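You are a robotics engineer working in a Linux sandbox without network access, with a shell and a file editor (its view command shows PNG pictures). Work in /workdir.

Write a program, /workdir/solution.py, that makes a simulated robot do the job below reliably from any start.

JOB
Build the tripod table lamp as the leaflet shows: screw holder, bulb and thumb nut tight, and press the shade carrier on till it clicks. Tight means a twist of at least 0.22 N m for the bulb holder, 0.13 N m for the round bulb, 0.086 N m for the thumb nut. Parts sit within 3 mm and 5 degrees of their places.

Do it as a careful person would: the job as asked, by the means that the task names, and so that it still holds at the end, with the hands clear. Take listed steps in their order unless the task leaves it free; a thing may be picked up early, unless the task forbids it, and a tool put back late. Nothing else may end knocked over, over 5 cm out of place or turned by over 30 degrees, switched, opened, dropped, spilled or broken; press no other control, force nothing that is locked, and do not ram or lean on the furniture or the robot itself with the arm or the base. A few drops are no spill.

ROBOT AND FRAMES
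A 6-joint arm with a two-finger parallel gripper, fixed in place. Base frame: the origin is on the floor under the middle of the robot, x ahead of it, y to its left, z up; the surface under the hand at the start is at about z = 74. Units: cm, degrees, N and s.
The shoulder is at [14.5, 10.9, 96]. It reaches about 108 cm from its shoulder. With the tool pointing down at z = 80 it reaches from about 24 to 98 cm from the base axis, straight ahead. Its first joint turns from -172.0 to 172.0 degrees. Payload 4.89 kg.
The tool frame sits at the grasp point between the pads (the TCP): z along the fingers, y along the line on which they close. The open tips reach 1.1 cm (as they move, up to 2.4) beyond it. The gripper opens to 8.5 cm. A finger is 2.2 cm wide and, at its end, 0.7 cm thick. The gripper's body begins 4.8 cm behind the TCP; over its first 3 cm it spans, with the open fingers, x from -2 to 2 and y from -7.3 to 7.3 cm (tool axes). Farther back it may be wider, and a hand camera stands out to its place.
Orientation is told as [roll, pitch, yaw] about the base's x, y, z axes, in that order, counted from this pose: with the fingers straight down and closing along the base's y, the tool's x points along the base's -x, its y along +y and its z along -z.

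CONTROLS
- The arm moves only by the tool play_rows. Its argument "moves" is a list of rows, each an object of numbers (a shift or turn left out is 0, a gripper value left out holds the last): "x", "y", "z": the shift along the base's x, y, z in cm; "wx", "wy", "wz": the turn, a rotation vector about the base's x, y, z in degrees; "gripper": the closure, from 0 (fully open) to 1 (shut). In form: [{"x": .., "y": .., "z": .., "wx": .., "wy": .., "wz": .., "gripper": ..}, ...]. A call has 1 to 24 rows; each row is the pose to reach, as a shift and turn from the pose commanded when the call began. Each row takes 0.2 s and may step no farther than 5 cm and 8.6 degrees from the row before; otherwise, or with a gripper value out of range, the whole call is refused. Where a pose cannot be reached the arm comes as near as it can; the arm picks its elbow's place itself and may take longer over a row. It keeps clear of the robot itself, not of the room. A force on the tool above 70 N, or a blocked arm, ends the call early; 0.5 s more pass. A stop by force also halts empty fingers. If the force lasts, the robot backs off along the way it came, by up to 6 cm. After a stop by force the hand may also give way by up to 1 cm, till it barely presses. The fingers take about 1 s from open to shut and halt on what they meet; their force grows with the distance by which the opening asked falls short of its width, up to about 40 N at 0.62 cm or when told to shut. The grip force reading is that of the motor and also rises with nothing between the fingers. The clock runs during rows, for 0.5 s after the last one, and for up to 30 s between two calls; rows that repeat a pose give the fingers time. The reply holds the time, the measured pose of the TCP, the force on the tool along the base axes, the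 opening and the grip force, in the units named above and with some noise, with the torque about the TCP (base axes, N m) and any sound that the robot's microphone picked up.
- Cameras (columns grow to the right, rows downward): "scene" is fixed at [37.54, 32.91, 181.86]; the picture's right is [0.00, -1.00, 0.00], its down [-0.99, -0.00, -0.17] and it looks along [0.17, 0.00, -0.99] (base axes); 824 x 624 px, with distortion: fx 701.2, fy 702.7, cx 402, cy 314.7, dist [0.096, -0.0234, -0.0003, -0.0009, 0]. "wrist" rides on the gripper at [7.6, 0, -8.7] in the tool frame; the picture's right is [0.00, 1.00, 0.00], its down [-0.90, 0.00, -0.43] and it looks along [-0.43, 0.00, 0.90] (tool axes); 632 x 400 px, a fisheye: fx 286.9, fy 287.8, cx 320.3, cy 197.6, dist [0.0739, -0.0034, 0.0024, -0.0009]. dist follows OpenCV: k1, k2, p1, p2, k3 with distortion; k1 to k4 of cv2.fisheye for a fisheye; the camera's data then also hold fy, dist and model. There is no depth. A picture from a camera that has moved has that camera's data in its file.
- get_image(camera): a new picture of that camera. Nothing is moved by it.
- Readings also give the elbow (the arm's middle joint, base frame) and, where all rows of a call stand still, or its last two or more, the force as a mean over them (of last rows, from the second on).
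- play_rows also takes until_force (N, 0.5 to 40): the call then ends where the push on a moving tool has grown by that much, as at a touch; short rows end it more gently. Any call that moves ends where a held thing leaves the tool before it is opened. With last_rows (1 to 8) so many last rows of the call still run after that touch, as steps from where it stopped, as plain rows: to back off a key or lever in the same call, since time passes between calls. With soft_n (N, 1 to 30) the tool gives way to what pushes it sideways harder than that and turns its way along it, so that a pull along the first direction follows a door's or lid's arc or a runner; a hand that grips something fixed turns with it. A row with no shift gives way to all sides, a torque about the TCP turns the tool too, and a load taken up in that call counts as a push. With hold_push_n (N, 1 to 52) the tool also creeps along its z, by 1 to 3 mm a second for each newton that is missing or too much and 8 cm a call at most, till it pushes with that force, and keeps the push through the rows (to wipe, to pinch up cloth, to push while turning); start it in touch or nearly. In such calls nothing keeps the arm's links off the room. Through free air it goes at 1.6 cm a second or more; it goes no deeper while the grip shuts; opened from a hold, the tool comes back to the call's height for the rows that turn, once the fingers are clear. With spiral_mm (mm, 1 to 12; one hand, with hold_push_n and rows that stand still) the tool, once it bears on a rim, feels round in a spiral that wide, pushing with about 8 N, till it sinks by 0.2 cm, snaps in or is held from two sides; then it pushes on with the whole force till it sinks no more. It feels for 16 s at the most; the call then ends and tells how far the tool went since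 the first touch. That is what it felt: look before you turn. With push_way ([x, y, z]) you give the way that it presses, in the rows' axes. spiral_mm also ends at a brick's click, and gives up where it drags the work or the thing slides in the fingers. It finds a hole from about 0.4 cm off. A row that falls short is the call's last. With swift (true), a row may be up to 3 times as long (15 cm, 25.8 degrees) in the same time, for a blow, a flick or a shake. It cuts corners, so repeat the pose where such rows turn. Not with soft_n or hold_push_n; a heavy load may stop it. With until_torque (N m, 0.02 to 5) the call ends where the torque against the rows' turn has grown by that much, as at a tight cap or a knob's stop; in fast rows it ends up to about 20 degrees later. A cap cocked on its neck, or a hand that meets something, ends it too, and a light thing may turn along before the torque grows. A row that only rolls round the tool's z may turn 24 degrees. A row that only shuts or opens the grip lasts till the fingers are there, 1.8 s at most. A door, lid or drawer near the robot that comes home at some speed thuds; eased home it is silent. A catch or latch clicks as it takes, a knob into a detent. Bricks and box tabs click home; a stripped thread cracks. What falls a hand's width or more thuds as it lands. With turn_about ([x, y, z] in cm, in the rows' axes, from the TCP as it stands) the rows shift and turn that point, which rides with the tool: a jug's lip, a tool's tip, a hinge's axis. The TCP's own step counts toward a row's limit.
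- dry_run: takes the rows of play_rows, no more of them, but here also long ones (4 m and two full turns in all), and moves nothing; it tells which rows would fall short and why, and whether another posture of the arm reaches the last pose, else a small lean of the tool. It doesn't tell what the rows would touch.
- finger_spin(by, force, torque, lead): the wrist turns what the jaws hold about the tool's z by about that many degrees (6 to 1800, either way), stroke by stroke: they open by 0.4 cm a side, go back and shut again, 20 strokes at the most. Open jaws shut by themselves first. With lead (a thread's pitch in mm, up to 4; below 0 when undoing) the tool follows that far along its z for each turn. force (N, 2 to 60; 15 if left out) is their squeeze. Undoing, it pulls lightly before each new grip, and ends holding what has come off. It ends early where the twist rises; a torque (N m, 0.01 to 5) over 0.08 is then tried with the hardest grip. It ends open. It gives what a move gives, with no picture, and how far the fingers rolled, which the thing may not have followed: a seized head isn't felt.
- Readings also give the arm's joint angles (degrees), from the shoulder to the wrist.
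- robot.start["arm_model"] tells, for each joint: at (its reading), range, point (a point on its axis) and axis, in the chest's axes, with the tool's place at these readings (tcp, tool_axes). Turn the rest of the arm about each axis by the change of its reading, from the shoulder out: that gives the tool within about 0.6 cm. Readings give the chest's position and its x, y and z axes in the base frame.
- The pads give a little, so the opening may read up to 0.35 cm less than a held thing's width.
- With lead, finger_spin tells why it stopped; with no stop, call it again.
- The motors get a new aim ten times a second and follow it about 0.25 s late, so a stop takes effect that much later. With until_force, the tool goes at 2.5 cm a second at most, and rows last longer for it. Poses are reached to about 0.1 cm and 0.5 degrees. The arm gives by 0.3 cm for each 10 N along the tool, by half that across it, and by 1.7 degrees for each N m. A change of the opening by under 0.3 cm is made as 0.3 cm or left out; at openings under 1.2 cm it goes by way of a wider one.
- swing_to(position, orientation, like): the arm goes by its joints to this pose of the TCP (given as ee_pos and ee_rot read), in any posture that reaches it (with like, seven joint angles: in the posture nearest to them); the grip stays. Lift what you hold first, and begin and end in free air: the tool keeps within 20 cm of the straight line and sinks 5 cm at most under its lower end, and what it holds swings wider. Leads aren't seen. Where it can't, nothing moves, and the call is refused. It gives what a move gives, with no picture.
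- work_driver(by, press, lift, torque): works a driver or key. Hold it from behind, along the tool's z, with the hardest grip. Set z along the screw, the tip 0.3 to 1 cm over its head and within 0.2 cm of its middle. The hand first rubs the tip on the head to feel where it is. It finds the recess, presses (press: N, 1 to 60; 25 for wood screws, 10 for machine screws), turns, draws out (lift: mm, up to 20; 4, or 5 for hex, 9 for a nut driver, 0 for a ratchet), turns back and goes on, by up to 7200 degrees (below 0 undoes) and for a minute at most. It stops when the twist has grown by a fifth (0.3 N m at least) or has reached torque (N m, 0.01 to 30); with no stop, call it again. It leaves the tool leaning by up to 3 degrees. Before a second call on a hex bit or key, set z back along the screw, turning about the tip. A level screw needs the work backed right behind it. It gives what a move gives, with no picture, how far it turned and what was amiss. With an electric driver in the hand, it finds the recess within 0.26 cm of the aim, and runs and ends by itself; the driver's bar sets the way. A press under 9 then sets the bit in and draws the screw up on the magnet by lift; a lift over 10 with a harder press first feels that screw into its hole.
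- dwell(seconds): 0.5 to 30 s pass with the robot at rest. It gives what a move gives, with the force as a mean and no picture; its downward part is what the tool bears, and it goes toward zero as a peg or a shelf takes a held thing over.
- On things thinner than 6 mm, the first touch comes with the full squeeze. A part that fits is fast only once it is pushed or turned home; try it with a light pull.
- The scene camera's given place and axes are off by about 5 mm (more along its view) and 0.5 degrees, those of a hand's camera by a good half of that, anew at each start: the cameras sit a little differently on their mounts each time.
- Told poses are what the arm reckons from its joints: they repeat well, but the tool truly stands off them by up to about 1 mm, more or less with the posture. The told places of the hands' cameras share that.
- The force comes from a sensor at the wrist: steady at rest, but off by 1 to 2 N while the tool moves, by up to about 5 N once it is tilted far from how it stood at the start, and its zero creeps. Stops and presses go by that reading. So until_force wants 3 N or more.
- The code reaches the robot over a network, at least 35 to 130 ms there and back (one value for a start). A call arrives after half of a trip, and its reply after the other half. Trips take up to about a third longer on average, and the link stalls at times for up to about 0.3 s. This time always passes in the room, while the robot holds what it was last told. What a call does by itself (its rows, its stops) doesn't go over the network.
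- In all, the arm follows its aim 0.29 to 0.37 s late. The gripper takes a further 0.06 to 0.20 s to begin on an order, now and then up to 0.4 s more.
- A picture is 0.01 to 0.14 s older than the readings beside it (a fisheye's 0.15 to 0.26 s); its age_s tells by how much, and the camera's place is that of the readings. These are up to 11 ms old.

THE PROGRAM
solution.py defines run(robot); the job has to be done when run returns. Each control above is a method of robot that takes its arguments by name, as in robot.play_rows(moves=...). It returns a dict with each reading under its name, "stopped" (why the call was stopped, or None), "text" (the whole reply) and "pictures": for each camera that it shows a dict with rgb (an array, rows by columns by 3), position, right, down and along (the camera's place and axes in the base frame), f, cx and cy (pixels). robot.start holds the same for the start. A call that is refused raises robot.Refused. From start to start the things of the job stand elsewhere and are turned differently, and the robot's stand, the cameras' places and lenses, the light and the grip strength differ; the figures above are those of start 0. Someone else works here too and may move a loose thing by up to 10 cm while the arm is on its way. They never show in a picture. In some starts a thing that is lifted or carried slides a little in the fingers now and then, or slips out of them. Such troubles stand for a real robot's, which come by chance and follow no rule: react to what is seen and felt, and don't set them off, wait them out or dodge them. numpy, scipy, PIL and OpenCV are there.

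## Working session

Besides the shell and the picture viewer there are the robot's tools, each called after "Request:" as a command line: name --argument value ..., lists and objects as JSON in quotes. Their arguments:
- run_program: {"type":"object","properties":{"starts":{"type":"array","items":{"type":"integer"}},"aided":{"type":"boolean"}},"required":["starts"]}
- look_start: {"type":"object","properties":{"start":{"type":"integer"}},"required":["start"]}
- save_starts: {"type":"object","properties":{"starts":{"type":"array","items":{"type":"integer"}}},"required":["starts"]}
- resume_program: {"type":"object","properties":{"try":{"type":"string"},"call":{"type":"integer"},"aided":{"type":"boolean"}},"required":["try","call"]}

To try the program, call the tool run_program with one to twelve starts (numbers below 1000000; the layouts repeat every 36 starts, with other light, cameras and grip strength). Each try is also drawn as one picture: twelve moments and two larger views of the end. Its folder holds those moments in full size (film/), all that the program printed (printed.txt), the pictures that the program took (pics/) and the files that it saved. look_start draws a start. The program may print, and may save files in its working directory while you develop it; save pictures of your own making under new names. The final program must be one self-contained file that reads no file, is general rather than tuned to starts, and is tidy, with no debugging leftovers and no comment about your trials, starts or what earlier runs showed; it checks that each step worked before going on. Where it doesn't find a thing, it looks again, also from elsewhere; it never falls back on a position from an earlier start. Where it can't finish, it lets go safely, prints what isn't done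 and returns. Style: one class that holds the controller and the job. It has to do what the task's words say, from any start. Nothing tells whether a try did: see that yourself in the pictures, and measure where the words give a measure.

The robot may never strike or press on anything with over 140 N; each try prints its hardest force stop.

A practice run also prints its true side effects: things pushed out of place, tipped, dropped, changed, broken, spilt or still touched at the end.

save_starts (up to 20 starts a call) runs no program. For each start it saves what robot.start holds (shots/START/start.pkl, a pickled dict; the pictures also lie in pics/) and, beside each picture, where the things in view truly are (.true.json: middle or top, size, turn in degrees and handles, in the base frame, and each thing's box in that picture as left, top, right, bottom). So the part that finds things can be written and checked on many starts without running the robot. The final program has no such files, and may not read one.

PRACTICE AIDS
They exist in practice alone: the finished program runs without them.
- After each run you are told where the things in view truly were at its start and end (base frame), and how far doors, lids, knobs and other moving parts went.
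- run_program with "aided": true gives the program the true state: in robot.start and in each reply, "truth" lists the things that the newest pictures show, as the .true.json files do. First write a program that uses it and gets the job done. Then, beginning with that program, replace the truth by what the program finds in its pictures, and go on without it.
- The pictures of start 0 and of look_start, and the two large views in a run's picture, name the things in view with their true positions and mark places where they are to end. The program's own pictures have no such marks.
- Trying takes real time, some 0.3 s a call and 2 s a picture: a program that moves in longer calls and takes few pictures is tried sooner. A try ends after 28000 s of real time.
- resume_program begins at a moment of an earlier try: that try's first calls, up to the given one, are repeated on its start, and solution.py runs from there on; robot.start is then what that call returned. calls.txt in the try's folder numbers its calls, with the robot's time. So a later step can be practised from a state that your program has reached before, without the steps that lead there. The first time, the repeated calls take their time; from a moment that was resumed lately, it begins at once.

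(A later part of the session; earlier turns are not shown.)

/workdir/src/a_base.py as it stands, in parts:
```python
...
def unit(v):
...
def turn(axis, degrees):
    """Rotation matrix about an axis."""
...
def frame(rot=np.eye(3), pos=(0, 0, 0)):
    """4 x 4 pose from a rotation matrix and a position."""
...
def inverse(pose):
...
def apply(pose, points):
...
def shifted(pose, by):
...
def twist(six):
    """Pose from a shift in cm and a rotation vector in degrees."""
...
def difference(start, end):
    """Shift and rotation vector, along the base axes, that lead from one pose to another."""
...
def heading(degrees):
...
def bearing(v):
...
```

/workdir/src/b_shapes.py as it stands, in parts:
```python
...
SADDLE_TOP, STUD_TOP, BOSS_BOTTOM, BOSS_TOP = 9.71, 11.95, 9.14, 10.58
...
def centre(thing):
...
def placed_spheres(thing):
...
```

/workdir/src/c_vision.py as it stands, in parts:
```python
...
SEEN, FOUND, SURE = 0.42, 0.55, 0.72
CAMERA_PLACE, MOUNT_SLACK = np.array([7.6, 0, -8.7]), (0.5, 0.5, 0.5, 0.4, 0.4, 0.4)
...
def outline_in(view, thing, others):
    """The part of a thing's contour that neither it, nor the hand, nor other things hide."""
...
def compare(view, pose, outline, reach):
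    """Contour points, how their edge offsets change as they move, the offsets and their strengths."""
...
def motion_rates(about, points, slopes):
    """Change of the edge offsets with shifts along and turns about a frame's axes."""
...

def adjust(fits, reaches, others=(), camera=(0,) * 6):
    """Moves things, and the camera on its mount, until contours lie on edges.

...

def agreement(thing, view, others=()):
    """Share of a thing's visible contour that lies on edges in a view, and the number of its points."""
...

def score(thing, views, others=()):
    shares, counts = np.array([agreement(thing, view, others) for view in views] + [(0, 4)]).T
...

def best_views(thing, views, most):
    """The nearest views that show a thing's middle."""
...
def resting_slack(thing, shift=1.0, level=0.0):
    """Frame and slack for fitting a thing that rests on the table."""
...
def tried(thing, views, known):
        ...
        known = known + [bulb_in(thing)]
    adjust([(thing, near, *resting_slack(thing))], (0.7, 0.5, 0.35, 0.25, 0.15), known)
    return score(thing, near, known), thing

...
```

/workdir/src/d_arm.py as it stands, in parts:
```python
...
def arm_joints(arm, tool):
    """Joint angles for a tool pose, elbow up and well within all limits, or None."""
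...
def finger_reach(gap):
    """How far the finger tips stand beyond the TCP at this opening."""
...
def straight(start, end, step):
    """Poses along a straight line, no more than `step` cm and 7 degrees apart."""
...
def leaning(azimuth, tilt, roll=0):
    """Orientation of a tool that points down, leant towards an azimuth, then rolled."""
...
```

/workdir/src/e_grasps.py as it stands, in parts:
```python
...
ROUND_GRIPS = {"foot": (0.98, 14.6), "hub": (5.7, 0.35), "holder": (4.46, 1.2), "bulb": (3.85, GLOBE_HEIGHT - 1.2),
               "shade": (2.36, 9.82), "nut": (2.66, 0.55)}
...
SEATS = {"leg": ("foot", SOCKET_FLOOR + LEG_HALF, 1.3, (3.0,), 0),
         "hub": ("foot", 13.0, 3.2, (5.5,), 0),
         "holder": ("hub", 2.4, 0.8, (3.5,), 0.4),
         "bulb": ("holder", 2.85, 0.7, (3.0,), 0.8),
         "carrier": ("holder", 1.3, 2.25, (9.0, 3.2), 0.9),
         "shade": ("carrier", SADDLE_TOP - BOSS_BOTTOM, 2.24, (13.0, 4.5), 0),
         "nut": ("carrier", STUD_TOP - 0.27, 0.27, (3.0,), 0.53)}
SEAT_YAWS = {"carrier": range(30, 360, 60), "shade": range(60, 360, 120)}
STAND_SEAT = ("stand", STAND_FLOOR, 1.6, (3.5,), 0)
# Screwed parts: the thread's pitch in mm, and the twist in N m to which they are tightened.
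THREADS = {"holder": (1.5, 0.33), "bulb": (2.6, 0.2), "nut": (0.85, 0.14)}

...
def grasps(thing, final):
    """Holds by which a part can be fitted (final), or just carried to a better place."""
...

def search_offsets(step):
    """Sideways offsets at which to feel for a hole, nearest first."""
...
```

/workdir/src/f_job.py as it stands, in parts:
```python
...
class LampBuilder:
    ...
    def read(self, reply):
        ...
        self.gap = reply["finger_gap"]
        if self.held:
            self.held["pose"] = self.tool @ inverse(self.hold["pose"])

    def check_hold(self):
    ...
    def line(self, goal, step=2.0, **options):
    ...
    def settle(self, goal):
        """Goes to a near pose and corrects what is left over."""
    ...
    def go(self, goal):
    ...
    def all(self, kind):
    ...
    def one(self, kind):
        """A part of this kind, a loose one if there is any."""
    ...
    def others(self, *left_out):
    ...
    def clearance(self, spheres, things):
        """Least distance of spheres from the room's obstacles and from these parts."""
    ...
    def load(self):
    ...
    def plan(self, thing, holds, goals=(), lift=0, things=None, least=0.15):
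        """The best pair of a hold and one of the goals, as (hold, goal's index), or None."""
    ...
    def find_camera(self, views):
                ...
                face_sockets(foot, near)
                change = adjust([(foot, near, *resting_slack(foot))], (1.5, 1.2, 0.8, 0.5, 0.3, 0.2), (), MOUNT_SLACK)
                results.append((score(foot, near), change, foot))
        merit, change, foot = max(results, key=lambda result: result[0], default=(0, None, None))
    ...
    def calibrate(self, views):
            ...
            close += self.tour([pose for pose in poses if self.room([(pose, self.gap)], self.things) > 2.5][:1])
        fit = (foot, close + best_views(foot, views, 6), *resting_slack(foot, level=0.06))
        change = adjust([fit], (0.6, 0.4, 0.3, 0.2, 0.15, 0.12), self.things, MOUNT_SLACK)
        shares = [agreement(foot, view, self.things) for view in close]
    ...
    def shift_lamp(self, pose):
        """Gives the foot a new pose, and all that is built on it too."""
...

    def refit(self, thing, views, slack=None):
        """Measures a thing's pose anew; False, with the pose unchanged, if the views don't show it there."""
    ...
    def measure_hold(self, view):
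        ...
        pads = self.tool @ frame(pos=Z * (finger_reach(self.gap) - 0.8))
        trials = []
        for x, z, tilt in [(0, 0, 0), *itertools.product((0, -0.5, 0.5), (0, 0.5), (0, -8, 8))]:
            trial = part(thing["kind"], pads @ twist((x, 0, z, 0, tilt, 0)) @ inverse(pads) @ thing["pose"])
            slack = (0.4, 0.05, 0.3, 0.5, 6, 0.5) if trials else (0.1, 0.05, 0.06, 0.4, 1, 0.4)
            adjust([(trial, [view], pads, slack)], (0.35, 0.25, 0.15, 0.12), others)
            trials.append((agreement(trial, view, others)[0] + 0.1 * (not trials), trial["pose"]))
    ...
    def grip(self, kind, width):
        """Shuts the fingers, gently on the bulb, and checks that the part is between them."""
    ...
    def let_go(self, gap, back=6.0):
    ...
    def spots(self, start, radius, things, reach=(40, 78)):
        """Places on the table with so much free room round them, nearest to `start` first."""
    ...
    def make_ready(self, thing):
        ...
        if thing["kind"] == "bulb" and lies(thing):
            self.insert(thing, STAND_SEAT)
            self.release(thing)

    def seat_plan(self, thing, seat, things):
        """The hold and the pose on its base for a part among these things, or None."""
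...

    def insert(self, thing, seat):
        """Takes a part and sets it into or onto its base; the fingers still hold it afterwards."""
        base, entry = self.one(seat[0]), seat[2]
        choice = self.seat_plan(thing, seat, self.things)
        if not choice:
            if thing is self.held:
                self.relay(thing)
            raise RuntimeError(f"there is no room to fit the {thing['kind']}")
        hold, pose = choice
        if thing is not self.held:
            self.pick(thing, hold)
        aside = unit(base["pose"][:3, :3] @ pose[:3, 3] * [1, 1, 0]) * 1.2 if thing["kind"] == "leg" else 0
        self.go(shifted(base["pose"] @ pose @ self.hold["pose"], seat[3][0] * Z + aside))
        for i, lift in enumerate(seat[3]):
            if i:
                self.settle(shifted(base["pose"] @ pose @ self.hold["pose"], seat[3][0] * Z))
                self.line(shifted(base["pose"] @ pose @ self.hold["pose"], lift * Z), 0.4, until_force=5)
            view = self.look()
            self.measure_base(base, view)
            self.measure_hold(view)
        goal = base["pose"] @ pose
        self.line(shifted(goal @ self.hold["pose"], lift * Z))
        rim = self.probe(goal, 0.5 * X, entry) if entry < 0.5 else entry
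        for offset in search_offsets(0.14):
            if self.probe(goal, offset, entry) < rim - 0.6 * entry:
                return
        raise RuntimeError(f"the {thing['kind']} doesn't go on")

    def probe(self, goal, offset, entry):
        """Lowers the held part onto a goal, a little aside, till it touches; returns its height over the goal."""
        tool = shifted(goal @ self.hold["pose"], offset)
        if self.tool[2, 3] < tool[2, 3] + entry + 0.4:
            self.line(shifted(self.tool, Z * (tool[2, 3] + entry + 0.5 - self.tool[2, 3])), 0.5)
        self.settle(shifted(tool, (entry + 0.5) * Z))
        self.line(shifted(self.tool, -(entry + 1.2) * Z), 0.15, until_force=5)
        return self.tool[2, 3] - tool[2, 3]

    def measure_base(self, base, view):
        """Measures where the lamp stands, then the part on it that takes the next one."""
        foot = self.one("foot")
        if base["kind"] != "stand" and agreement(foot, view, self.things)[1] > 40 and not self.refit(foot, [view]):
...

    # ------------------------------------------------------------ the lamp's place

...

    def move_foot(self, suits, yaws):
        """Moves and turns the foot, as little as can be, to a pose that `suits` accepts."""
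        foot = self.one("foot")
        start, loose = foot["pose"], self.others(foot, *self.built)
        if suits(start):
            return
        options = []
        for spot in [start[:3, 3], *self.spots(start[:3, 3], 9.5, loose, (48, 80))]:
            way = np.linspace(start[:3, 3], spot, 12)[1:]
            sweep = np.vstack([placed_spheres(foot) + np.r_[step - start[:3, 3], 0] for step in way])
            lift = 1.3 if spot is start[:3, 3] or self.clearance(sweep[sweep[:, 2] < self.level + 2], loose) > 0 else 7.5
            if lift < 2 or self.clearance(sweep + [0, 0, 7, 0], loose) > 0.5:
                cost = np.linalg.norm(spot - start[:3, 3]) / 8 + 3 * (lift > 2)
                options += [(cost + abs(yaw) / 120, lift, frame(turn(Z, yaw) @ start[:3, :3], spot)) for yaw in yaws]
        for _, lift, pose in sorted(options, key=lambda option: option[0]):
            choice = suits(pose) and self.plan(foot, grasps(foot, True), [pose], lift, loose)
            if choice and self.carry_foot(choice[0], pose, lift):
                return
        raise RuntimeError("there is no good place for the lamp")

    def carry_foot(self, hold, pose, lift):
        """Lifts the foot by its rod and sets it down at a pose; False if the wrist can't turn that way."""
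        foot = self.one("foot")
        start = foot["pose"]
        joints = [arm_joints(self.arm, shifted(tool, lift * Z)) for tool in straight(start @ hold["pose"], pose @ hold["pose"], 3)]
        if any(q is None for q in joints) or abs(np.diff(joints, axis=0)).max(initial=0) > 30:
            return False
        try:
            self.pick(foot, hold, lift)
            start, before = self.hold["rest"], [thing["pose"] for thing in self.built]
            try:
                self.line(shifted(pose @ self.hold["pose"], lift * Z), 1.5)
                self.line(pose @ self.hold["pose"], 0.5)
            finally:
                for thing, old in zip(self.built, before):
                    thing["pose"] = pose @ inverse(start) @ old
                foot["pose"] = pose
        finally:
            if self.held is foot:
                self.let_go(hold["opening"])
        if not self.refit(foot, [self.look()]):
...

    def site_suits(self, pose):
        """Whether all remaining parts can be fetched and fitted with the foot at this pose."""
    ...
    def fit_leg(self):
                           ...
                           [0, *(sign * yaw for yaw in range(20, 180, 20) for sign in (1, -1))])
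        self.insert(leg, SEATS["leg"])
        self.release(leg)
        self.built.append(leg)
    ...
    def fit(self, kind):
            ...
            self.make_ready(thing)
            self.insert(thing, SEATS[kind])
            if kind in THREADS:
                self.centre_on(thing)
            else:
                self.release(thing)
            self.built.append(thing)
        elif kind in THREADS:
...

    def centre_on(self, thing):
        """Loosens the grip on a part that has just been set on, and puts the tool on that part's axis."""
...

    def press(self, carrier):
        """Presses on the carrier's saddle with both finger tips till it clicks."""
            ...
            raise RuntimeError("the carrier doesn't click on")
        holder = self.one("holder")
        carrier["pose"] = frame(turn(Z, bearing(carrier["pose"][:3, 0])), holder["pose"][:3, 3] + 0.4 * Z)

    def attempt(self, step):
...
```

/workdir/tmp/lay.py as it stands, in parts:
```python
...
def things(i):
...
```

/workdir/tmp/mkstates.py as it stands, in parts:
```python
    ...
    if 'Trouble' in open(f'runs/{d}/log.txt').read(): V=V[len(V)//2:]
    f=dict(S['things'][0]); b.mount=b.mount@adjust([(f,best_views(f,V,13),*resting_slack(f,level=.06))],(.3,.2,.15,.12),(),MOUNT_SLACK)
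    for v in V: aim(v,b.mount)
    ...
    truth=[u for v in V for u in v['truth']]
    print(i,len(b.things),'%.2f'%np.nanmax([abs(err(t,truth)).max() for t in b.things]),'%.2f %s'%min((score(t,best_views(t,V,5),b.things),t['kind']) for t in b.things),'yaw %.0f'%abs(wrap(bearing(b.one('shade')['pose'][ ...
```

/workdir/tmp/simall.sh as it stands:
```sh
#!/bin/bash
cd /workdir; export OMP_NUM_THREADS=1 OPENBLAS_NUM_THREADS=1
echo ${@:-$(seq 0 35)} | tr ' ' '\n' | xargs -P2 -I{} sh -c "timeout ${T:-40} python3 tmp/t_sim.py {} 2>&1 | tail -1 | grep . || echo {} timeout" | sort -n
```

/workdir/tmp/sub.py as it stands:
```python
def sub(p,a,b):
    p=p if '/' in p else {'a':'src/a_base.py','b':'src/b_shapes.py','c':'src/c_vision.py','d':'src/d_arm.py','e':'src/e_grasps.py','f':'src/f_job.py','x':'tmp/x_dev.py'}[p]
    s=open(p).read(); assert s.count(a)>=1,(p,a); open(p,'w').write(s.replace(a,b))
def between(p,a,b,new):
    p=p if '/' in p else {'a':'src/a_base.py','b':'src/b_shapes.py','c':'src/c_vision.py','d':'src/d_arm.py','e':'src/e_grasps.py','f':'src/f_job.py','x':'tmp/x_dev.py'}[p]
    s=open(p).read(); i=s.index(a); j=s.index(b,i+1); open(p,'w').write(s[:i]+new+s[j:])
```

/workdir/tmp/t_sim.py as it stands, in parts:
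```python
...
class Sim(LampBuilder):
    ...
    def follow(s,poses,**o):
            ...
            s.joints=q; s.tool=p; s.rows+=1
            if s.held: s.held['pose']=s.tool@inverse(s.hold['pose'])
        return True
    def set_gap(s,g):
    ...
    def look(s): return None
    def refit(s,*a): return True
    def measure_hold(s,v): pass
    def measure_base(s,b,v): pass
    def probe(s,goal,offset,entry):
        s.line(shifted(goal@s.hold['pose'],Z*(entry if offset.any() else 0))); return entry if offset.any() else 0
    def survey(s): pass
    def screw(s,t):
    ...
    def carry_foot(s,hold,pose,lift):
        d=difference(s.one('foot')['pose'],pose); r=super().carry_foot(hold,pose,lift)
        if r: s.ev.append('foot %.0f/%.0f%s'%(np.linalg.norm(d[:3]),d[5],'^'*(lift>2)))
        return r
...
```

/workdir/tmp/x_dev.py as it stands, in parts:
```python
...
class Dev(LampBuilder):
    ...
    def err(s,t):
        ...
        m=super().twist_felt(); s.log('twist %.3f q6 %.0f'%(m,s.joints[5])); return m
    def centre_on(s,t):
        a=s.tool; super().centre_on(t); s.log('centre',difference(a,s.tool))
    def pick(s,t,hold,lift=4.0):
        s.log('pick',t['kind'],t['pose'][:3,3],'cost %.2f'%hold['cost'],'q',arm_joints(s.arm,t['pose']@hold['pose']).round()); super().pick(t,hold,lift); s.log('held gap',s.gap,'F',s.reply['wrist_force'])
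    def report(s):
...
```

View /workdir/runs/035_start7/film.png

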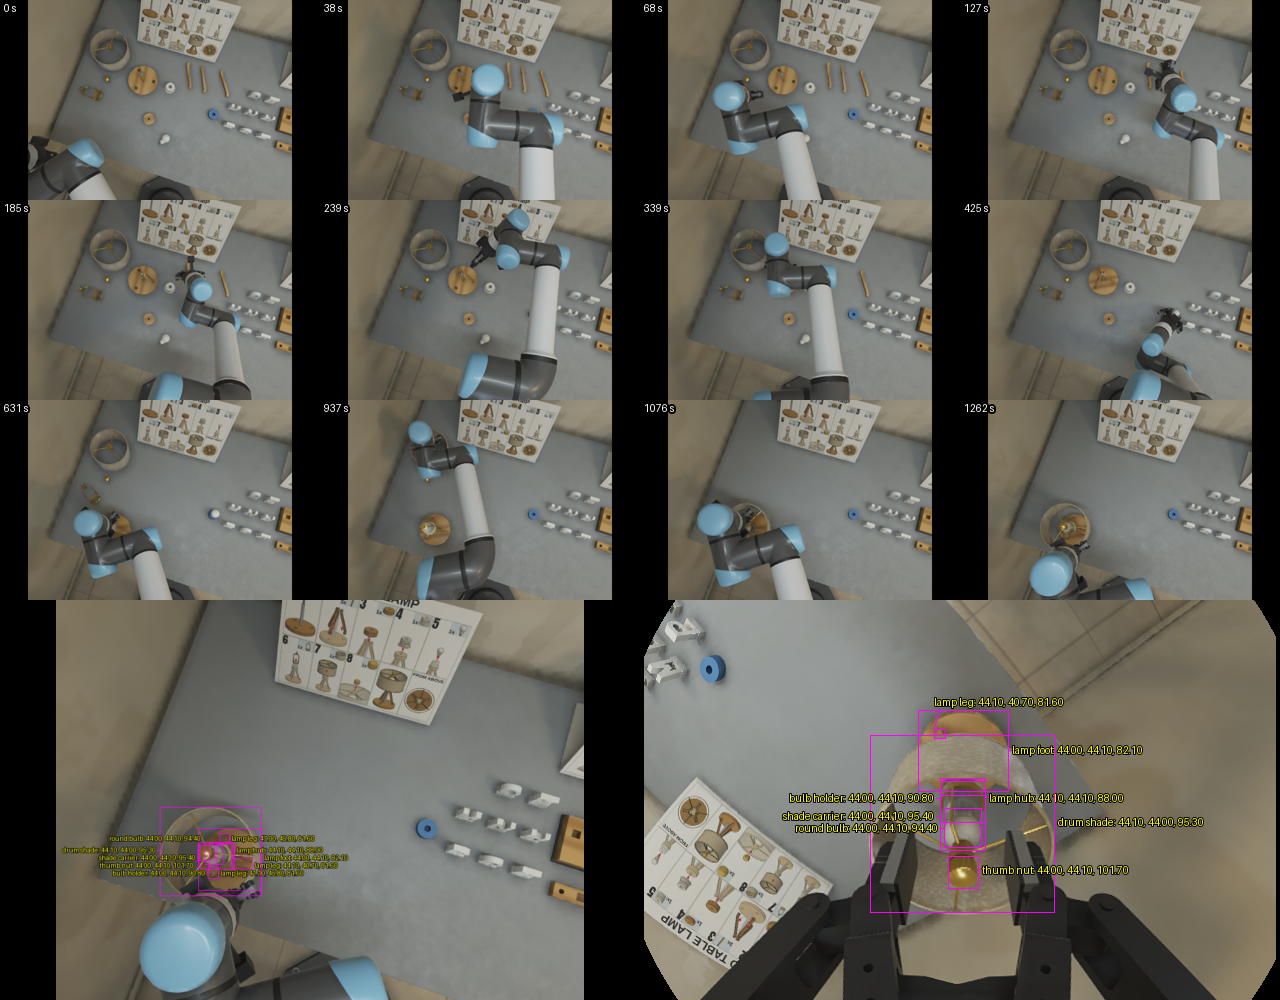

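```bash
cd /workdir
python3 - <<'E'
exec(open('tmp/sub.py').read())
between('c','def adjust(','def agreement(','''def adjust(group, views, about, slack, reaches, others=(), camera=(0,) * 6):
    """Moves a rigid group of things, and the camera on its mount, until contours lie on edges.

    The group may shift along and turn about the axes of the frame `about` by about `slack` (cm, degrees),
    the camera by about `camera`. Returns the correction to the mount.
    """
    slack, state = np.r_[slack, camera], np.zeros(12)
    starts, cameras = [thing["pose"] for thing in group], [view["pose"] for view in views]
    for stage, reach in enumerate(reaches):
        if stage % 3 == 0:
            outlines = [(thing, view, outline_in(view, thing, others)) for thing in group for view in views]
        blocks = []
        for thing, view, outline in outlines:
            if len(outline[0]) >= 5:
                points, slopes, offsets, strengths, pixels = compare(view, thing["pose"], outline, reach)
                rates = np.c_[motion_rates(about, points, slopes), -motion_rates(view["pose"], points, slopes)]
                trust = strengths * min(1, 25 / len(points)) / 0.3 ** 2
                blocks.append(np.c_[rates * slack, offsets, trust, np.full(len(points), max(0.45, pixels / 4))])
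        if not blocks:
            break
        table = np.vstack(blocks)
        rates, (offsets, trust, scale), change = table[:, :-3], table[:, -3:].T, 0 * state
        for _ in range(6):
            weighted = rates.T * trust / (1 + ((rates @ change - offsets) / scale) ** 2)
            change = np.linalg.solve(weighted @ rates + np.eye(12), weighted @ offsets - state)
        state += change
        for thing, start in zip(group, starts):
            thing["pose"] = about @ twist((state * slack)[:6]) @ inverse(about) @ start
        for view, pose in zip(views, cameras):
            view["pose"] = pose @ twist((state * slack)[6:])
    return twist((state * slack)[6:])


''')
between('c','def score(','def best_views(','''def score(group, views, others=()):
    """Share of all the things' contour points in all the views that lie on edges."""
    shares, counts = np.array([agreement(thing, view, others) for thing in group for view in views] + [(0, 4)]).T
    return float(shares @ counts / counts.sum())


''')
sub('c','''    adjust([(thing, near, *resting_slack(thing))], (0.7, 0.5, 0.35, 0.25, 0.15), known)
    return score(thing, near, known), thing''','''    adjust([thing], near, *resting_slack(thing), (0.7, 0.5, 0.35, 0.25, 0.15), known)
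    return score([thing], near, known), thing''')
sub('f','adjust([(foot, near, *resting_slack(foot))], (1.5','adjust([foot], near, *resting_slack(foot), (1.5')
sub('f','score(foot, near)','score([foot], near)')
sub('f','''        fit = (foot, close + best_views(foot, views, 6), *resting_slack(foot, level=0.06))
        change = adjust([fit], (0.6, 0.4, 0.3, 0.2, 0.15, 0.12), self.things, MOUNT_SLACK)''','''        change = adjust([foot], close + best_views(foot, views, 6), *resting_slack(foot, level=0.06),
                        (0.6, 0.4, 0.3, 0.2, 0.15, 0.12), self.things, MOUNT_SLACK)''')
between('f','    def refit(self','    def measure_hold','''    def refit(self, thing, views, freedom=None):
        """Measures anew where a thing is, the foot with all that is on it; False if the views don't show it there."""
        group = [thing] + self.built * (thing["kind"] == "foot")
        before = [member["pose"] for member in group]
        about, slack = freedom or resting_slack(thing, 0.5, 0.08 * (thing["kind"] == "foot"))
        adjust(group, views, about, slack, (0.5, 0.35, 0.25, 0.15, 0.12), self.things)
        if score(group, views, self.things) > SEEN:
            return True
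        for member, pose in zip(group, before):
            member["pose"] = pose
        return False

''')
sub('f','''            slack = (0.4, 0.05, 0.3, 0.5, 6, 0.5) if trials else (0.1, 0.05, 0.06, 0.4, 1, 0.4)
            adjust([(trial, [view], pads, slack)], (0.35''','''            slack = (0.4, 0.05, 0.3, 0.5, 6, 0.5) if trials else (0.1, 0.05, 0.04, lean / 2, lean, 0.4)
            adjust([trial], [view], pads, slack, (0.35''')
sub('f','''        trials = []
        for x, z, tilt''','''        lean, trials = 1.0 if thing["kind"] in ("leg", "bulb", "carrier") else 0.15, []
        for x, z, tilt''')
between('f','    def insert(self',"    # ------------------------------------------------------------ the lamp's place",'''    def insert(self, thing, seat):
        """Takes a part and sets it into or onto its base; returns its place there. The fingers still hold it."""
        choice = self.seat_plan(thing, seat, self.things)
        if not choice:
            if thing is self.held:
                self.relay(thing)
            raise RuntimeError(f"there is no room to fit the {thing['kind']}")
        base, entry, (hold, pose) = self.one(seat[0]), seat[2], choice
        if thing is not self.held:
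            self.pick(thing, hold)

        def over(lift):
            return shifted(base["pose"] @ pose @ self.hold["pose"], lift * Z)

        aside = unit(base["pose"][:3, :3] @ pose[:3, 3] * [1, 1, 0]) * 1.2 if thing["kind"] == "leg" else 0
        self.go(shifted(over(seat[3][0]), aside))
        for lift in seat[3]:
            if lift < seat[3][0]:
                self.line(over(lift), 0.4, until_force=5)
            view = self.look()
            self.measure_base(base, view)
            self.measure_hold(view)
            self.settle(over(lift))
        rim = self.touch(shifted(over(0), 0.7 * X), entry) if entry < 0.5 else over(entry)[2, 3]
        home = rim - max(0.5 * entry, entry - 0.45)
        self.touch(over(0), entry)
        for _ in range(2):
            if self.tool[2, 3] > home:
                self.feel_round()
        if self.tool[2, 3] > home:
            self.line(shifted(self.tool, 3 * Z), 1.0)
            raise RuntimeError(f"the {thing['kind']} doesn't go on")
        return base["pose"] @ pose

    def touch(self, tool, entry):
        """Lowers the held part towards a tool pose, from more than `entry` above it, till it bears; returns the height."""
        start = shifted(tool, (entry + 0.6) * Z)
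        if self.tool[2, 3] < start[2, 3] - 0.1:
            self.line(shifted(self.tool, Z * (start[2, 3] - self.tool[2, 3])), 0.5)
        self.settle(start)
        self.line(shifted(self.tool, -(entry + 1.3) * Z), 0.15, until_force=5)
        return self.tool[2, 3]

    def feel_round(self):
        """Lets the held part feel for its hole in a spiral, then takes the push off it."""
        self.read(self.robot.play_rows(moves=[dict(z=0.0)] * 3, hold_push_n=8, spiral_mm=4, push_way=[0, 0, -1]))
        self.check_hold()
        self.line(shifted(self.tool, 0.2 * Z))

    def measure_base(self, base, view):
        """Measures where the part is that takes the next one."""
        if not self.refit(base if base["kind"] == "stand" else self.one("foot"), [view]):
            raise RuntimeError(f"the {base['kind']} isn't where it was")
        if base["kind"] == "carrier":
            self.refit(base, [view], (base["pose"], (0.03, 0.03, 0, 0.6, 0.6, 3)))
        if base["kind"] == "shade":
            self.refit(base, [view], (base["pose"] @ frame(pos=Z * BOSS_TOP), (0.15, 0.15, 0, 0.7, 0.7, 3)))

    def release(self, thing, place):
        """Opens the fingers, backs off and checks that the part has stayed in its place."""
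        self.let_go(self.hold["width"] + (0.8 if thing["kind"] == "leg" else 1.5))
        thing["pose"] = place
        if thing["kind"] != "hub" and not self.refit(thing, [self.look()], (frame(pos=centre(thing)), (0.15, 0.15, 0.05, 1, 1, 2))):
            raise RuntimeError(f"the {thing['kind']} didn't stay in place")
        thing["pose"] = place

''')
sub('f','''            self.insert(thing, STAND_SEAT)
            self.release(thing)''','''            self.release(thing, self.insert(thing, STAND_SEAT))''')
sub('f','''        self.insert(leg, SEATS["leg"])
        self.release(leg)''','''        self.release(leg, self.insert(leg, SEATS["leg"]))''')
between('f','    def move_foot(self','    def site_suits','''    def move_foot(self, suits, yaws):
        """Sees to it that the foot stands at a pose that `suits` accepts."""
        foot = self.one("foot")
        for _ in range(3):
            if suits(foot["pose"]):
                return
            self.carry_foot(*self.foot_move(suits, yaws))
        raise RuntimeError("the foot doesn't come to stand right")

    def foot_move(self, suits, yaws):
        """The least move of the foot to a pose that suits, also if it turns out a little off: hold, pose and lift."""
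        foot = self.one("foot")
        start, loose = foot["pose"], self.others(foot, *self.built)
        options = []
        for spot in [start[:3, 3], *self.spots(start[:3, 3], 10.5, loose, (48, 80))]:
            way = spot - start[:3, 3]
            sweep = np.vstack([placed_spheres(foot) + np.r_[step, 0] for step in np.linspace(0 * Z, way, 12)[1:]])
            lift = 1.3 if not way.any() or self.clearance(sweep[sweep[:, 2] < self.level + 2], loose) > 0 else 7.5
            if lift < 2 or self.clearance(sweep + [0, 0, 7, 0], loose) > 0.5:
                cost = np.linalg.norm(way) / 8 + 3 * (lift > 2)
                options += [(cost + abs(yaw) / 120, lift, frame(turn(Z, yaw) @ start[:3, :3], spot)) for yaw in yaws]
        for _, lift, pose in sorted(options, key=lambda option: option[0]):
            if all(suits(pose @ frame(turn(Z, off))) for off in (0, 6, -6)):
                holds = [hold for hold in grasps(foot, True) if self.in_reach(
                    straight(shifted(start @ hold["pose"], lift * Z), shifted(pose @ hold["pose"], lift * Z), 3))]
                choice = self.plan(foot, holds, [pose], lift, loose)
                if choice:
                    return choice[0], pose, lift
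        raise RuntimeError("there is no good place for the lamp")

    def in_reach(self, poses):
        """Whether the arm can pass through these poses without a jump."""
        joints = [arm_joints(self.arm, pose) for pose in poses]
        return all(q is not None for q in joints) and abs(np.diff(joints, axis=0)).max(initial=0) < 30

    def carry_foot(self, hold, pose, lift):
        """Lifts the foot by its rod, just clear of what is in the way, and sets it down at a pose."""
        foot = self.one("foot")
        try:
            self.pick(foot, hold, lift)
            self.line(shifted(pose @ self.hold["pose"], lift * Z), 1.5)
            self.line(pose @ self.hold["pose"], 0.5)
        finally:
            if self.held is foot:
                self.line(shifted(self.tool, Z * (pose[2, 3] - foot["pose"][2, 3])), 0.5)
                self.let_go(hold["opening"])
        self.shift_lamp(frame(turn(Z, bearing(foot["pose"][:3, 0])), [*foot["pose"][:2, 3], pose[2, 3]]))
        if not self.refit(foot, [self.look()]):
            raise RuntimeError("the foot isn't where it was put")

''')
sub('f','''        if self.held:
            self.held["pose"] = self.tool @ inverse(self.hold["pose"])
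''','''        if self.held and self.held["kind"] == "foot":
            self.shift_lamp(self.tool @ inverse(self.hold["pose"]))
        elif self.held:
            self.held["pose"] = self.tool @ inverse(self.hold["pose"])
''')
sub('f','''            self.insert(thing, SEATS[kind])
            if kind in THREADS:
                self.centre_on(thing)
            else:
                self.release(thing)
''','''            place = self.insert(thing, SEATS[kind])
            if kind in THREADS:
                self.centre_on(thing, place)
            else:
                self.release(thing, place)
''')
between('f','    def centre_on(self','    def press(self','''    def centre_on(self, thing, place):
        """Loosens the grip on a part that has just been set on, and puts the tool on that part's axis."""
        width, low = ROUND_GRIPS[thing["kind"]]
        tool = frame(leaning(bearing(-self.tool[:3, 0]), 0), thing["pose"][:3, 3] + Z * (low + finger_reach(width)))
        self.held, thing["pose"] = None, place
        self.set_gap(width + 1.0)
        self.settle(tool)

    def screw(self, thing):
        """Spins a part down its thread, then tightens it to its twist."""
        kind = thing["kind"]
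        (pitch, tight), (base, height, *_, travel) = THREADS[kind], SEATS[kind]
        try:
            for _ in range(5):
                self.read(self.robot.finger_spin(by=1800, lead=pitch, torque=0.07, force=15))
                thing["turned"] = thing.get("turned", 0) + self.reply.get("fingers rolled", 0)
                if self.reply["stopped"]:
                    break
            if "twist" not in (self.reply["stopped"] or ""):
                raise RuntimeError(f"the {kind} doesn't screw on ({self.reply['stopped']})")
            if thing["turned"] / 360 * pitch / 10 < 0.7 * travel:
                raise RuntimeError(f"the {kind} jams before it is home")
            thing["pose"] = self.one(base)["pose"] @ frame(pos=Z * (height - travel))
            self.tighten(kind, tight)
        finally:
            self.let_go(ROUND_GRIPS[kind][0] + 1.5)

    def twist_felt(self, readings):
        twists = []
        for _ in range(readings):
            self.pause()
            twists.append(self.reply["ft_torque"][2])
        return np.mean(twists)

    def tighten(self, kind, tight):
        """Turns a part in small steps till it bears its twist. The nut is pushed down so that the carrier stays still."""
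        width, push = ROUND_GRIPS[kind][0], 0.45 * (kind == "nut")
        axis = frame(leaning(bearing(-self.tool[:3, 0]) + self.joints[5] + 40, 0), self.tool[:3, 3])
        for _ in range(3):
            self.set_gap(width + 1.0)
            self.settle(axis)
            self.grip(kind, width)
            self.line(shifted(self.tool, -push * Z))
            idle = self.twist_felt(5)
            for _ in range(40):
                felt = self.reply["ft_torque"][2] - idle
                if felt > 0.85 * tight and self.twist_felt(4) - idle > tight:
                    return
                self.line(self.tool @ frame(turn(Z, 2 if felt > 0.5 * tight else 4)))
        raise RuntimeError(f"the {kind} doesn't get tight")

''')
sub('f','''        holder = self.one("holder")
        carrier["pose"] = frame(turn(Z, bearing(carrier["pose"][:3, 0])), holder["pose"][:3, 3] + 0.4 * Z)
''','''        height = SEATS["carrier"][1] - SEATS["carrier"][4]
        carrier["pose"] = frame(carrier["pose"][:3, :3], apply(self.one("holder")["pose"], height * Z))
''')
sub('e','"nut": ("carrier", STUD_TOP - 0.27, 0.27, (3.0,), 0.53)}','"nut": ("shade", BOSS_TOP + 0.53, 0.27, (3.0,), 0.53)}')
sub('e','"nut": (0.85, 0.14)','"nut": (0.85, 0.15)')
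sub('e','"bulb": (2.6, 0.2)','"bulb": (2.6, 0.21)')
s=open('src/e_grasps.py').read(); s=s[:s.index('def search_offsets')]; open('src/e_grasps.py','w').write(s)
# dev
between('x','    def refit(s','    def centre_on','''    def refit(s,t,views,freedom=None):
        old=t['pose']; ok=super().refit(t,views,freedom); g=[t]+s.built*(t['kind']=='foot')
        s.log('refit',t['kind'],[v['name'] for v in views],'OK' if ok else 'NO','%.2f'%score(g,views,s.things),'moved',difference(old,t['pose']),s.err(t)); return ok
    def measure_hold(s,view):
        old=s.hold['pose']; a=agreement(s.held,view,s.others(s.held)); super().measure_hold(view)
        s.log('hold',s.held['kind'],view['name'],'%.2f -> %.2f (%d)'%(a[0],*agreement(s.held,view,s.others(s.held))),'in tool',difference(inverse(old),inverse(s.hold['pose'])),s.err(s.held))
    bias=0
    def touch(s,tool,entry):
        s.aimed=tool; h=super().touch(shifted(tool,s.bias*heading(s.robot.n*77)),entry); s.log('touch h %.2f of %.2f'%(h-tool[2,3],entry),'F',s.reply['wrist_force']); return h
    def feel_round(s):
        super().feel_round(); s.log('spiral',difference(s.aimed,s.tool),'F',s.reply['wrist_force'])
    def twist_felt(s,n):
        m=super().twist_felt(n); s.log('twist %.3f q6 %.0f'%(m,s.joints[5]),'F',s.reply['wrist_force']); return m
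    def attempt(s,step):
        if s.skip: s.skip-=1; return True
        s.stepno+=1
        pickle.dump(dict(s.state(),charted=getattr(s,'charted',None),stepno=s.stepno-1),open('ck_%d.pkl'%s.robot.n,'wb')); return super().attempt(step)
    skip=stepno=0
    def restore(s,f):
        S=pickle.load(open(f,'rb')); s.things=S['things']; s.built=[s.things[i] for i in S['built']]; s.held=None if S['held'] is None else s.things[S['held']]
        for k in ('hold','mount','colour','calibrated','level','charted'): setattr(s,k,S[k])
        s.field,s.table=S['charted'][0].astype(float),S['charted'][1]; s.skip=s.stepno=S['stepno']; s.surveys=1
''')
sub('x',"""def centre_on(s,t):
        a=s.tool; super().centre_on(t);""","""def centre_on(s,t,place):
        a=s.tool; super().centre_on(t,place);""")
sub('x',"s.log('pick',t['kind'],t['pose'][:3,3],","s.log('pick',t['kind'],t['pose'][:3,3].round(),")
p='tmp/t_sim.py'
between(p,'    def probe(','    def survey','''    def touch(s,tool,entry):
        s.line(shifted(tool,Z*entry*(entry<.5 and not s.flip))); s.flip=not s.flip if entry<.5 else False; return s.tool[2,3]
    flip=False
''')
sub(p,"if s.held: s.held['pose']=s.tool@inverse(s.hold['pose'])","""if s.held and s.held['kind']=='foot': s.shift_lamp(s.tool@inverse(s.hold['pose']))
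            elif s.held: s.held['pose']=s.tool@inverse(s.hold['pose'])""")
sub(p,"        if r: s.ev.append('foot","        if 1: s.ev.append('foot")
E
echo 'def MAIN(d): d.bias=.25; d.build()' > tmp/x5.py; sed -i 's/adjust(\[(f,best_views(f,V,13),\*resting_slack(f,level=.06))\],/adjust([f],best_views(f,V,13),*resting_slack(f,level=.06),/; s/score(t,/score([t],/' tmp/mkstates.py tmp/t_replay.py; tmp/simall.sh | grep -v " OK [0-9]s"; ./mk.sh dev tmp/x5.py
```

```text
ValueError: cannot convert float NaN to integer
1 FAIL 3 13s 594 rows foot 0/-120; relay nut 16; foot 28/0; ** there is no good place for the lamp
3 OK 10s 936 rows relay leg 0; foot 0/-100; foot 21/-0
7 FAIL 3 9s 636 rows foot 0/-120; relay carrier 0; foot 28/-0; ** there is no good place for the lamp
9 FAIL 3 5s 605 rows foot 0/20; foot 0/-60; foot 28/0; ** there is no good place for the lamp
12 timeout
16 FAIL 3 11s 571 rows foot 0/-40; foot 0/120; relay carrier 0; foot 3/0; ** there is no good place for the lamp
23 FAIL 7 8s 946 rows foot 1/-100; relay bulb 0; foot 4/-0; ** no free way for the arm
24 timeout
25 OK 10s 1086 rows foot 0/60; foot 2/20; relay shade 30; relay nut 15; foot 10/-0
26 FAIL 3 14s 473 rows foot 0/20; foot 0/-60; foot 21/0; ** there is no good place for the lamp
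33 FAIL 3 12s 761 rows foot 0/-40; foot 0/120; relay carrier 26; foot 39/0^; ** there is no good place for the lamp
34 FAIL 2 14s 344 rows foot 0/60; foot 0/140; foot 0/20; ** there is no good place for the lamp; (12s)
1823 solution.py
```

Request:
run_program --starts '[10,24]' --aided true

```text
start 10: the program ran to its end; ended at 1452 s after 674 calls; force stops 0; side effects: none; picture: runs/036_start10/film.png
truly, at the start (base frame, cm): lamp foot middle [17.7, 70.2, 82.1], turned -156.0 degrees; lamp leg middle [53.6, 62.8, 74.7], turned -11.0 degrees; lamp leg middle [56.0, 49.9, 74.7], turned -50.0 degrees; lamp leg middle [67.1, 48.1, 74.7], turned -44.0 degrees; lamp hub middle [45.1, 51.6, 75.0], turned -43.0 degrees; drum shade middle [28.9, 91.7, 79.3], turned 39.0 degrees; bulb holder middle [29.3, 60.2, 75.8], turned 146.0 degrees; round bulb middle [43.6, 34.6, 75.5], turned -154.0 degrees; shade carrier middle [38.3, 39.6, 75.8], turned -27.0 degrees; thumb nut middle [35.8, 79.2, 75.2], turned -76.0 degrees
truly, at the end (base frame, cm): lamp foot middle [25.6, 58.3, 82.1], turned -70.0 degrees; lamp leg middle [22.4, 57.2, 81.6], turned -160.0 degrees; lamp leg middle [28.2, 56.1, 81.6], turned -39.0 degrees; lamp leg middle [26.3, 61.6, 81.6], turned 80.0 degrees; lamp hub middle [25.6, 58.4, 88.0], turned -8.0 degrees; drum shade middle [28.9, 91.7, 79.3], turned 39.0 degrees; bulb holder middle [25.6, 58.3, 90.8], turned 108.0 degrees; round bulb middle [25.6, 58.3, 94.4], turned -179.0 degrees; shade carrier middle [25.2, 58.5, 96.3], turned 133.0 degrees; thumb nut middle [35.8, 79.2, 75.2], turned -76.0 degrees
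Trouble: the leg doesn't go on.
Trouble: there is no room to fit the leg.
Trouble: the carrier slipped out of the fingers.
Trouble: a move ended short (stopped in row 10: the held thing left the tool; the commanded pose is now the measured one).
Trouble: the carrier wasn't found.
Trouble: the carrier wasn't found.
Trouble: the carrier wasn't found.
Not done: carrier, shade, nut.
real 679 s cpu 71 s mem 335 MB

start 24: the program ran to its end; ended at 1121 s after 540 calls; force stops 0; side effects: none; picture: runs/036_start24/film.png
truly, at the start (base frame, cm): lamp foot middle [49.1, 76.5, 82.1], turned -20.0 degrees; lamp leg middle [60.4, 65.8, 74.7], turned -32.0 degrees; lamp leg middle [68.6, 61.6, 74.7], turned -42.0 degrees; lamp leg middle [72.2, 54.3, 74.7], turned -42.0 degrees; lamp hub middle [37.8, 65.5, 75.0], turned 11.0 degrees; drum shade middle [30.0, 92.4, 79.3], turned -24.0 degrees; bulb holder middle [44.2, 48.7, 75.8], turned 78.0 degrees; round bulb middle [85.6, 65.6, 75.5], turned -31.0 degrees; shade carrier middle [22.1, 60.7, 75.8], turned 159.0 degrees; thumb nut middle [34.5, 55.2, 75.2], turned -31.0 degrees; block letter middle [67.5, 35.7, 77.4], turned -45.0 degrees; bulb stand middle [64.0, 43.5, 75.0], turned -45.0 degrees; block letter middle [73.9, 42.1, 77.4], turned -45.0 degrees; block letter middle [73.2, 30.1, 77.4], turned -45.0 degrees; block letter middle [79.5, 36.4, 77.4], turned -45.0 degrees; block letter middle [78.8, 24.4, 77.4], turned -45.0 degrees
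truly, at the end (base frame, cm): lamp foot middle [54.1, 60.1, 82.1], turned 138.0 degrees; lamp leg middle [50.7, 60.8, 81.6], turned -12.0 degrees; lamp leg middle [55.1, 56.9, 81.6], turned 108.0 degrees; lamp leg middle [56.3, 62.6, 81.6], turned -131.0 degrees; lamp hub middle [54.0, 60.0, 88.0], turned 1.0 degrees; drum shade middle [30.0, 92.4, 79.3], turned -24.0 degrees; bulb holder middle [54.1, 60.1, 90.8], turned 49.0 degrees; round bulb middle [38.5, 41.1, 75.5], turned 152.0 degrees; shade carrier middle [22.1, 60.7, 75.8], turned 159.0 degrees; thumb nut middle [34.5, 55.2, 75.2], turned -31.0 degrees
Trouble: the bulb doesn't screw on (the grip shut on nothing).
Trouble: the bulb isn't where it was.
Trouble: the bulb isn't where it was.
Trouble: the bulb isn't where it was.
Trouble: the bulb isn't where it was.
Not done: bulb, carrier, shade, nut.
real 511 s cpu 46 s mem 317 MB
```

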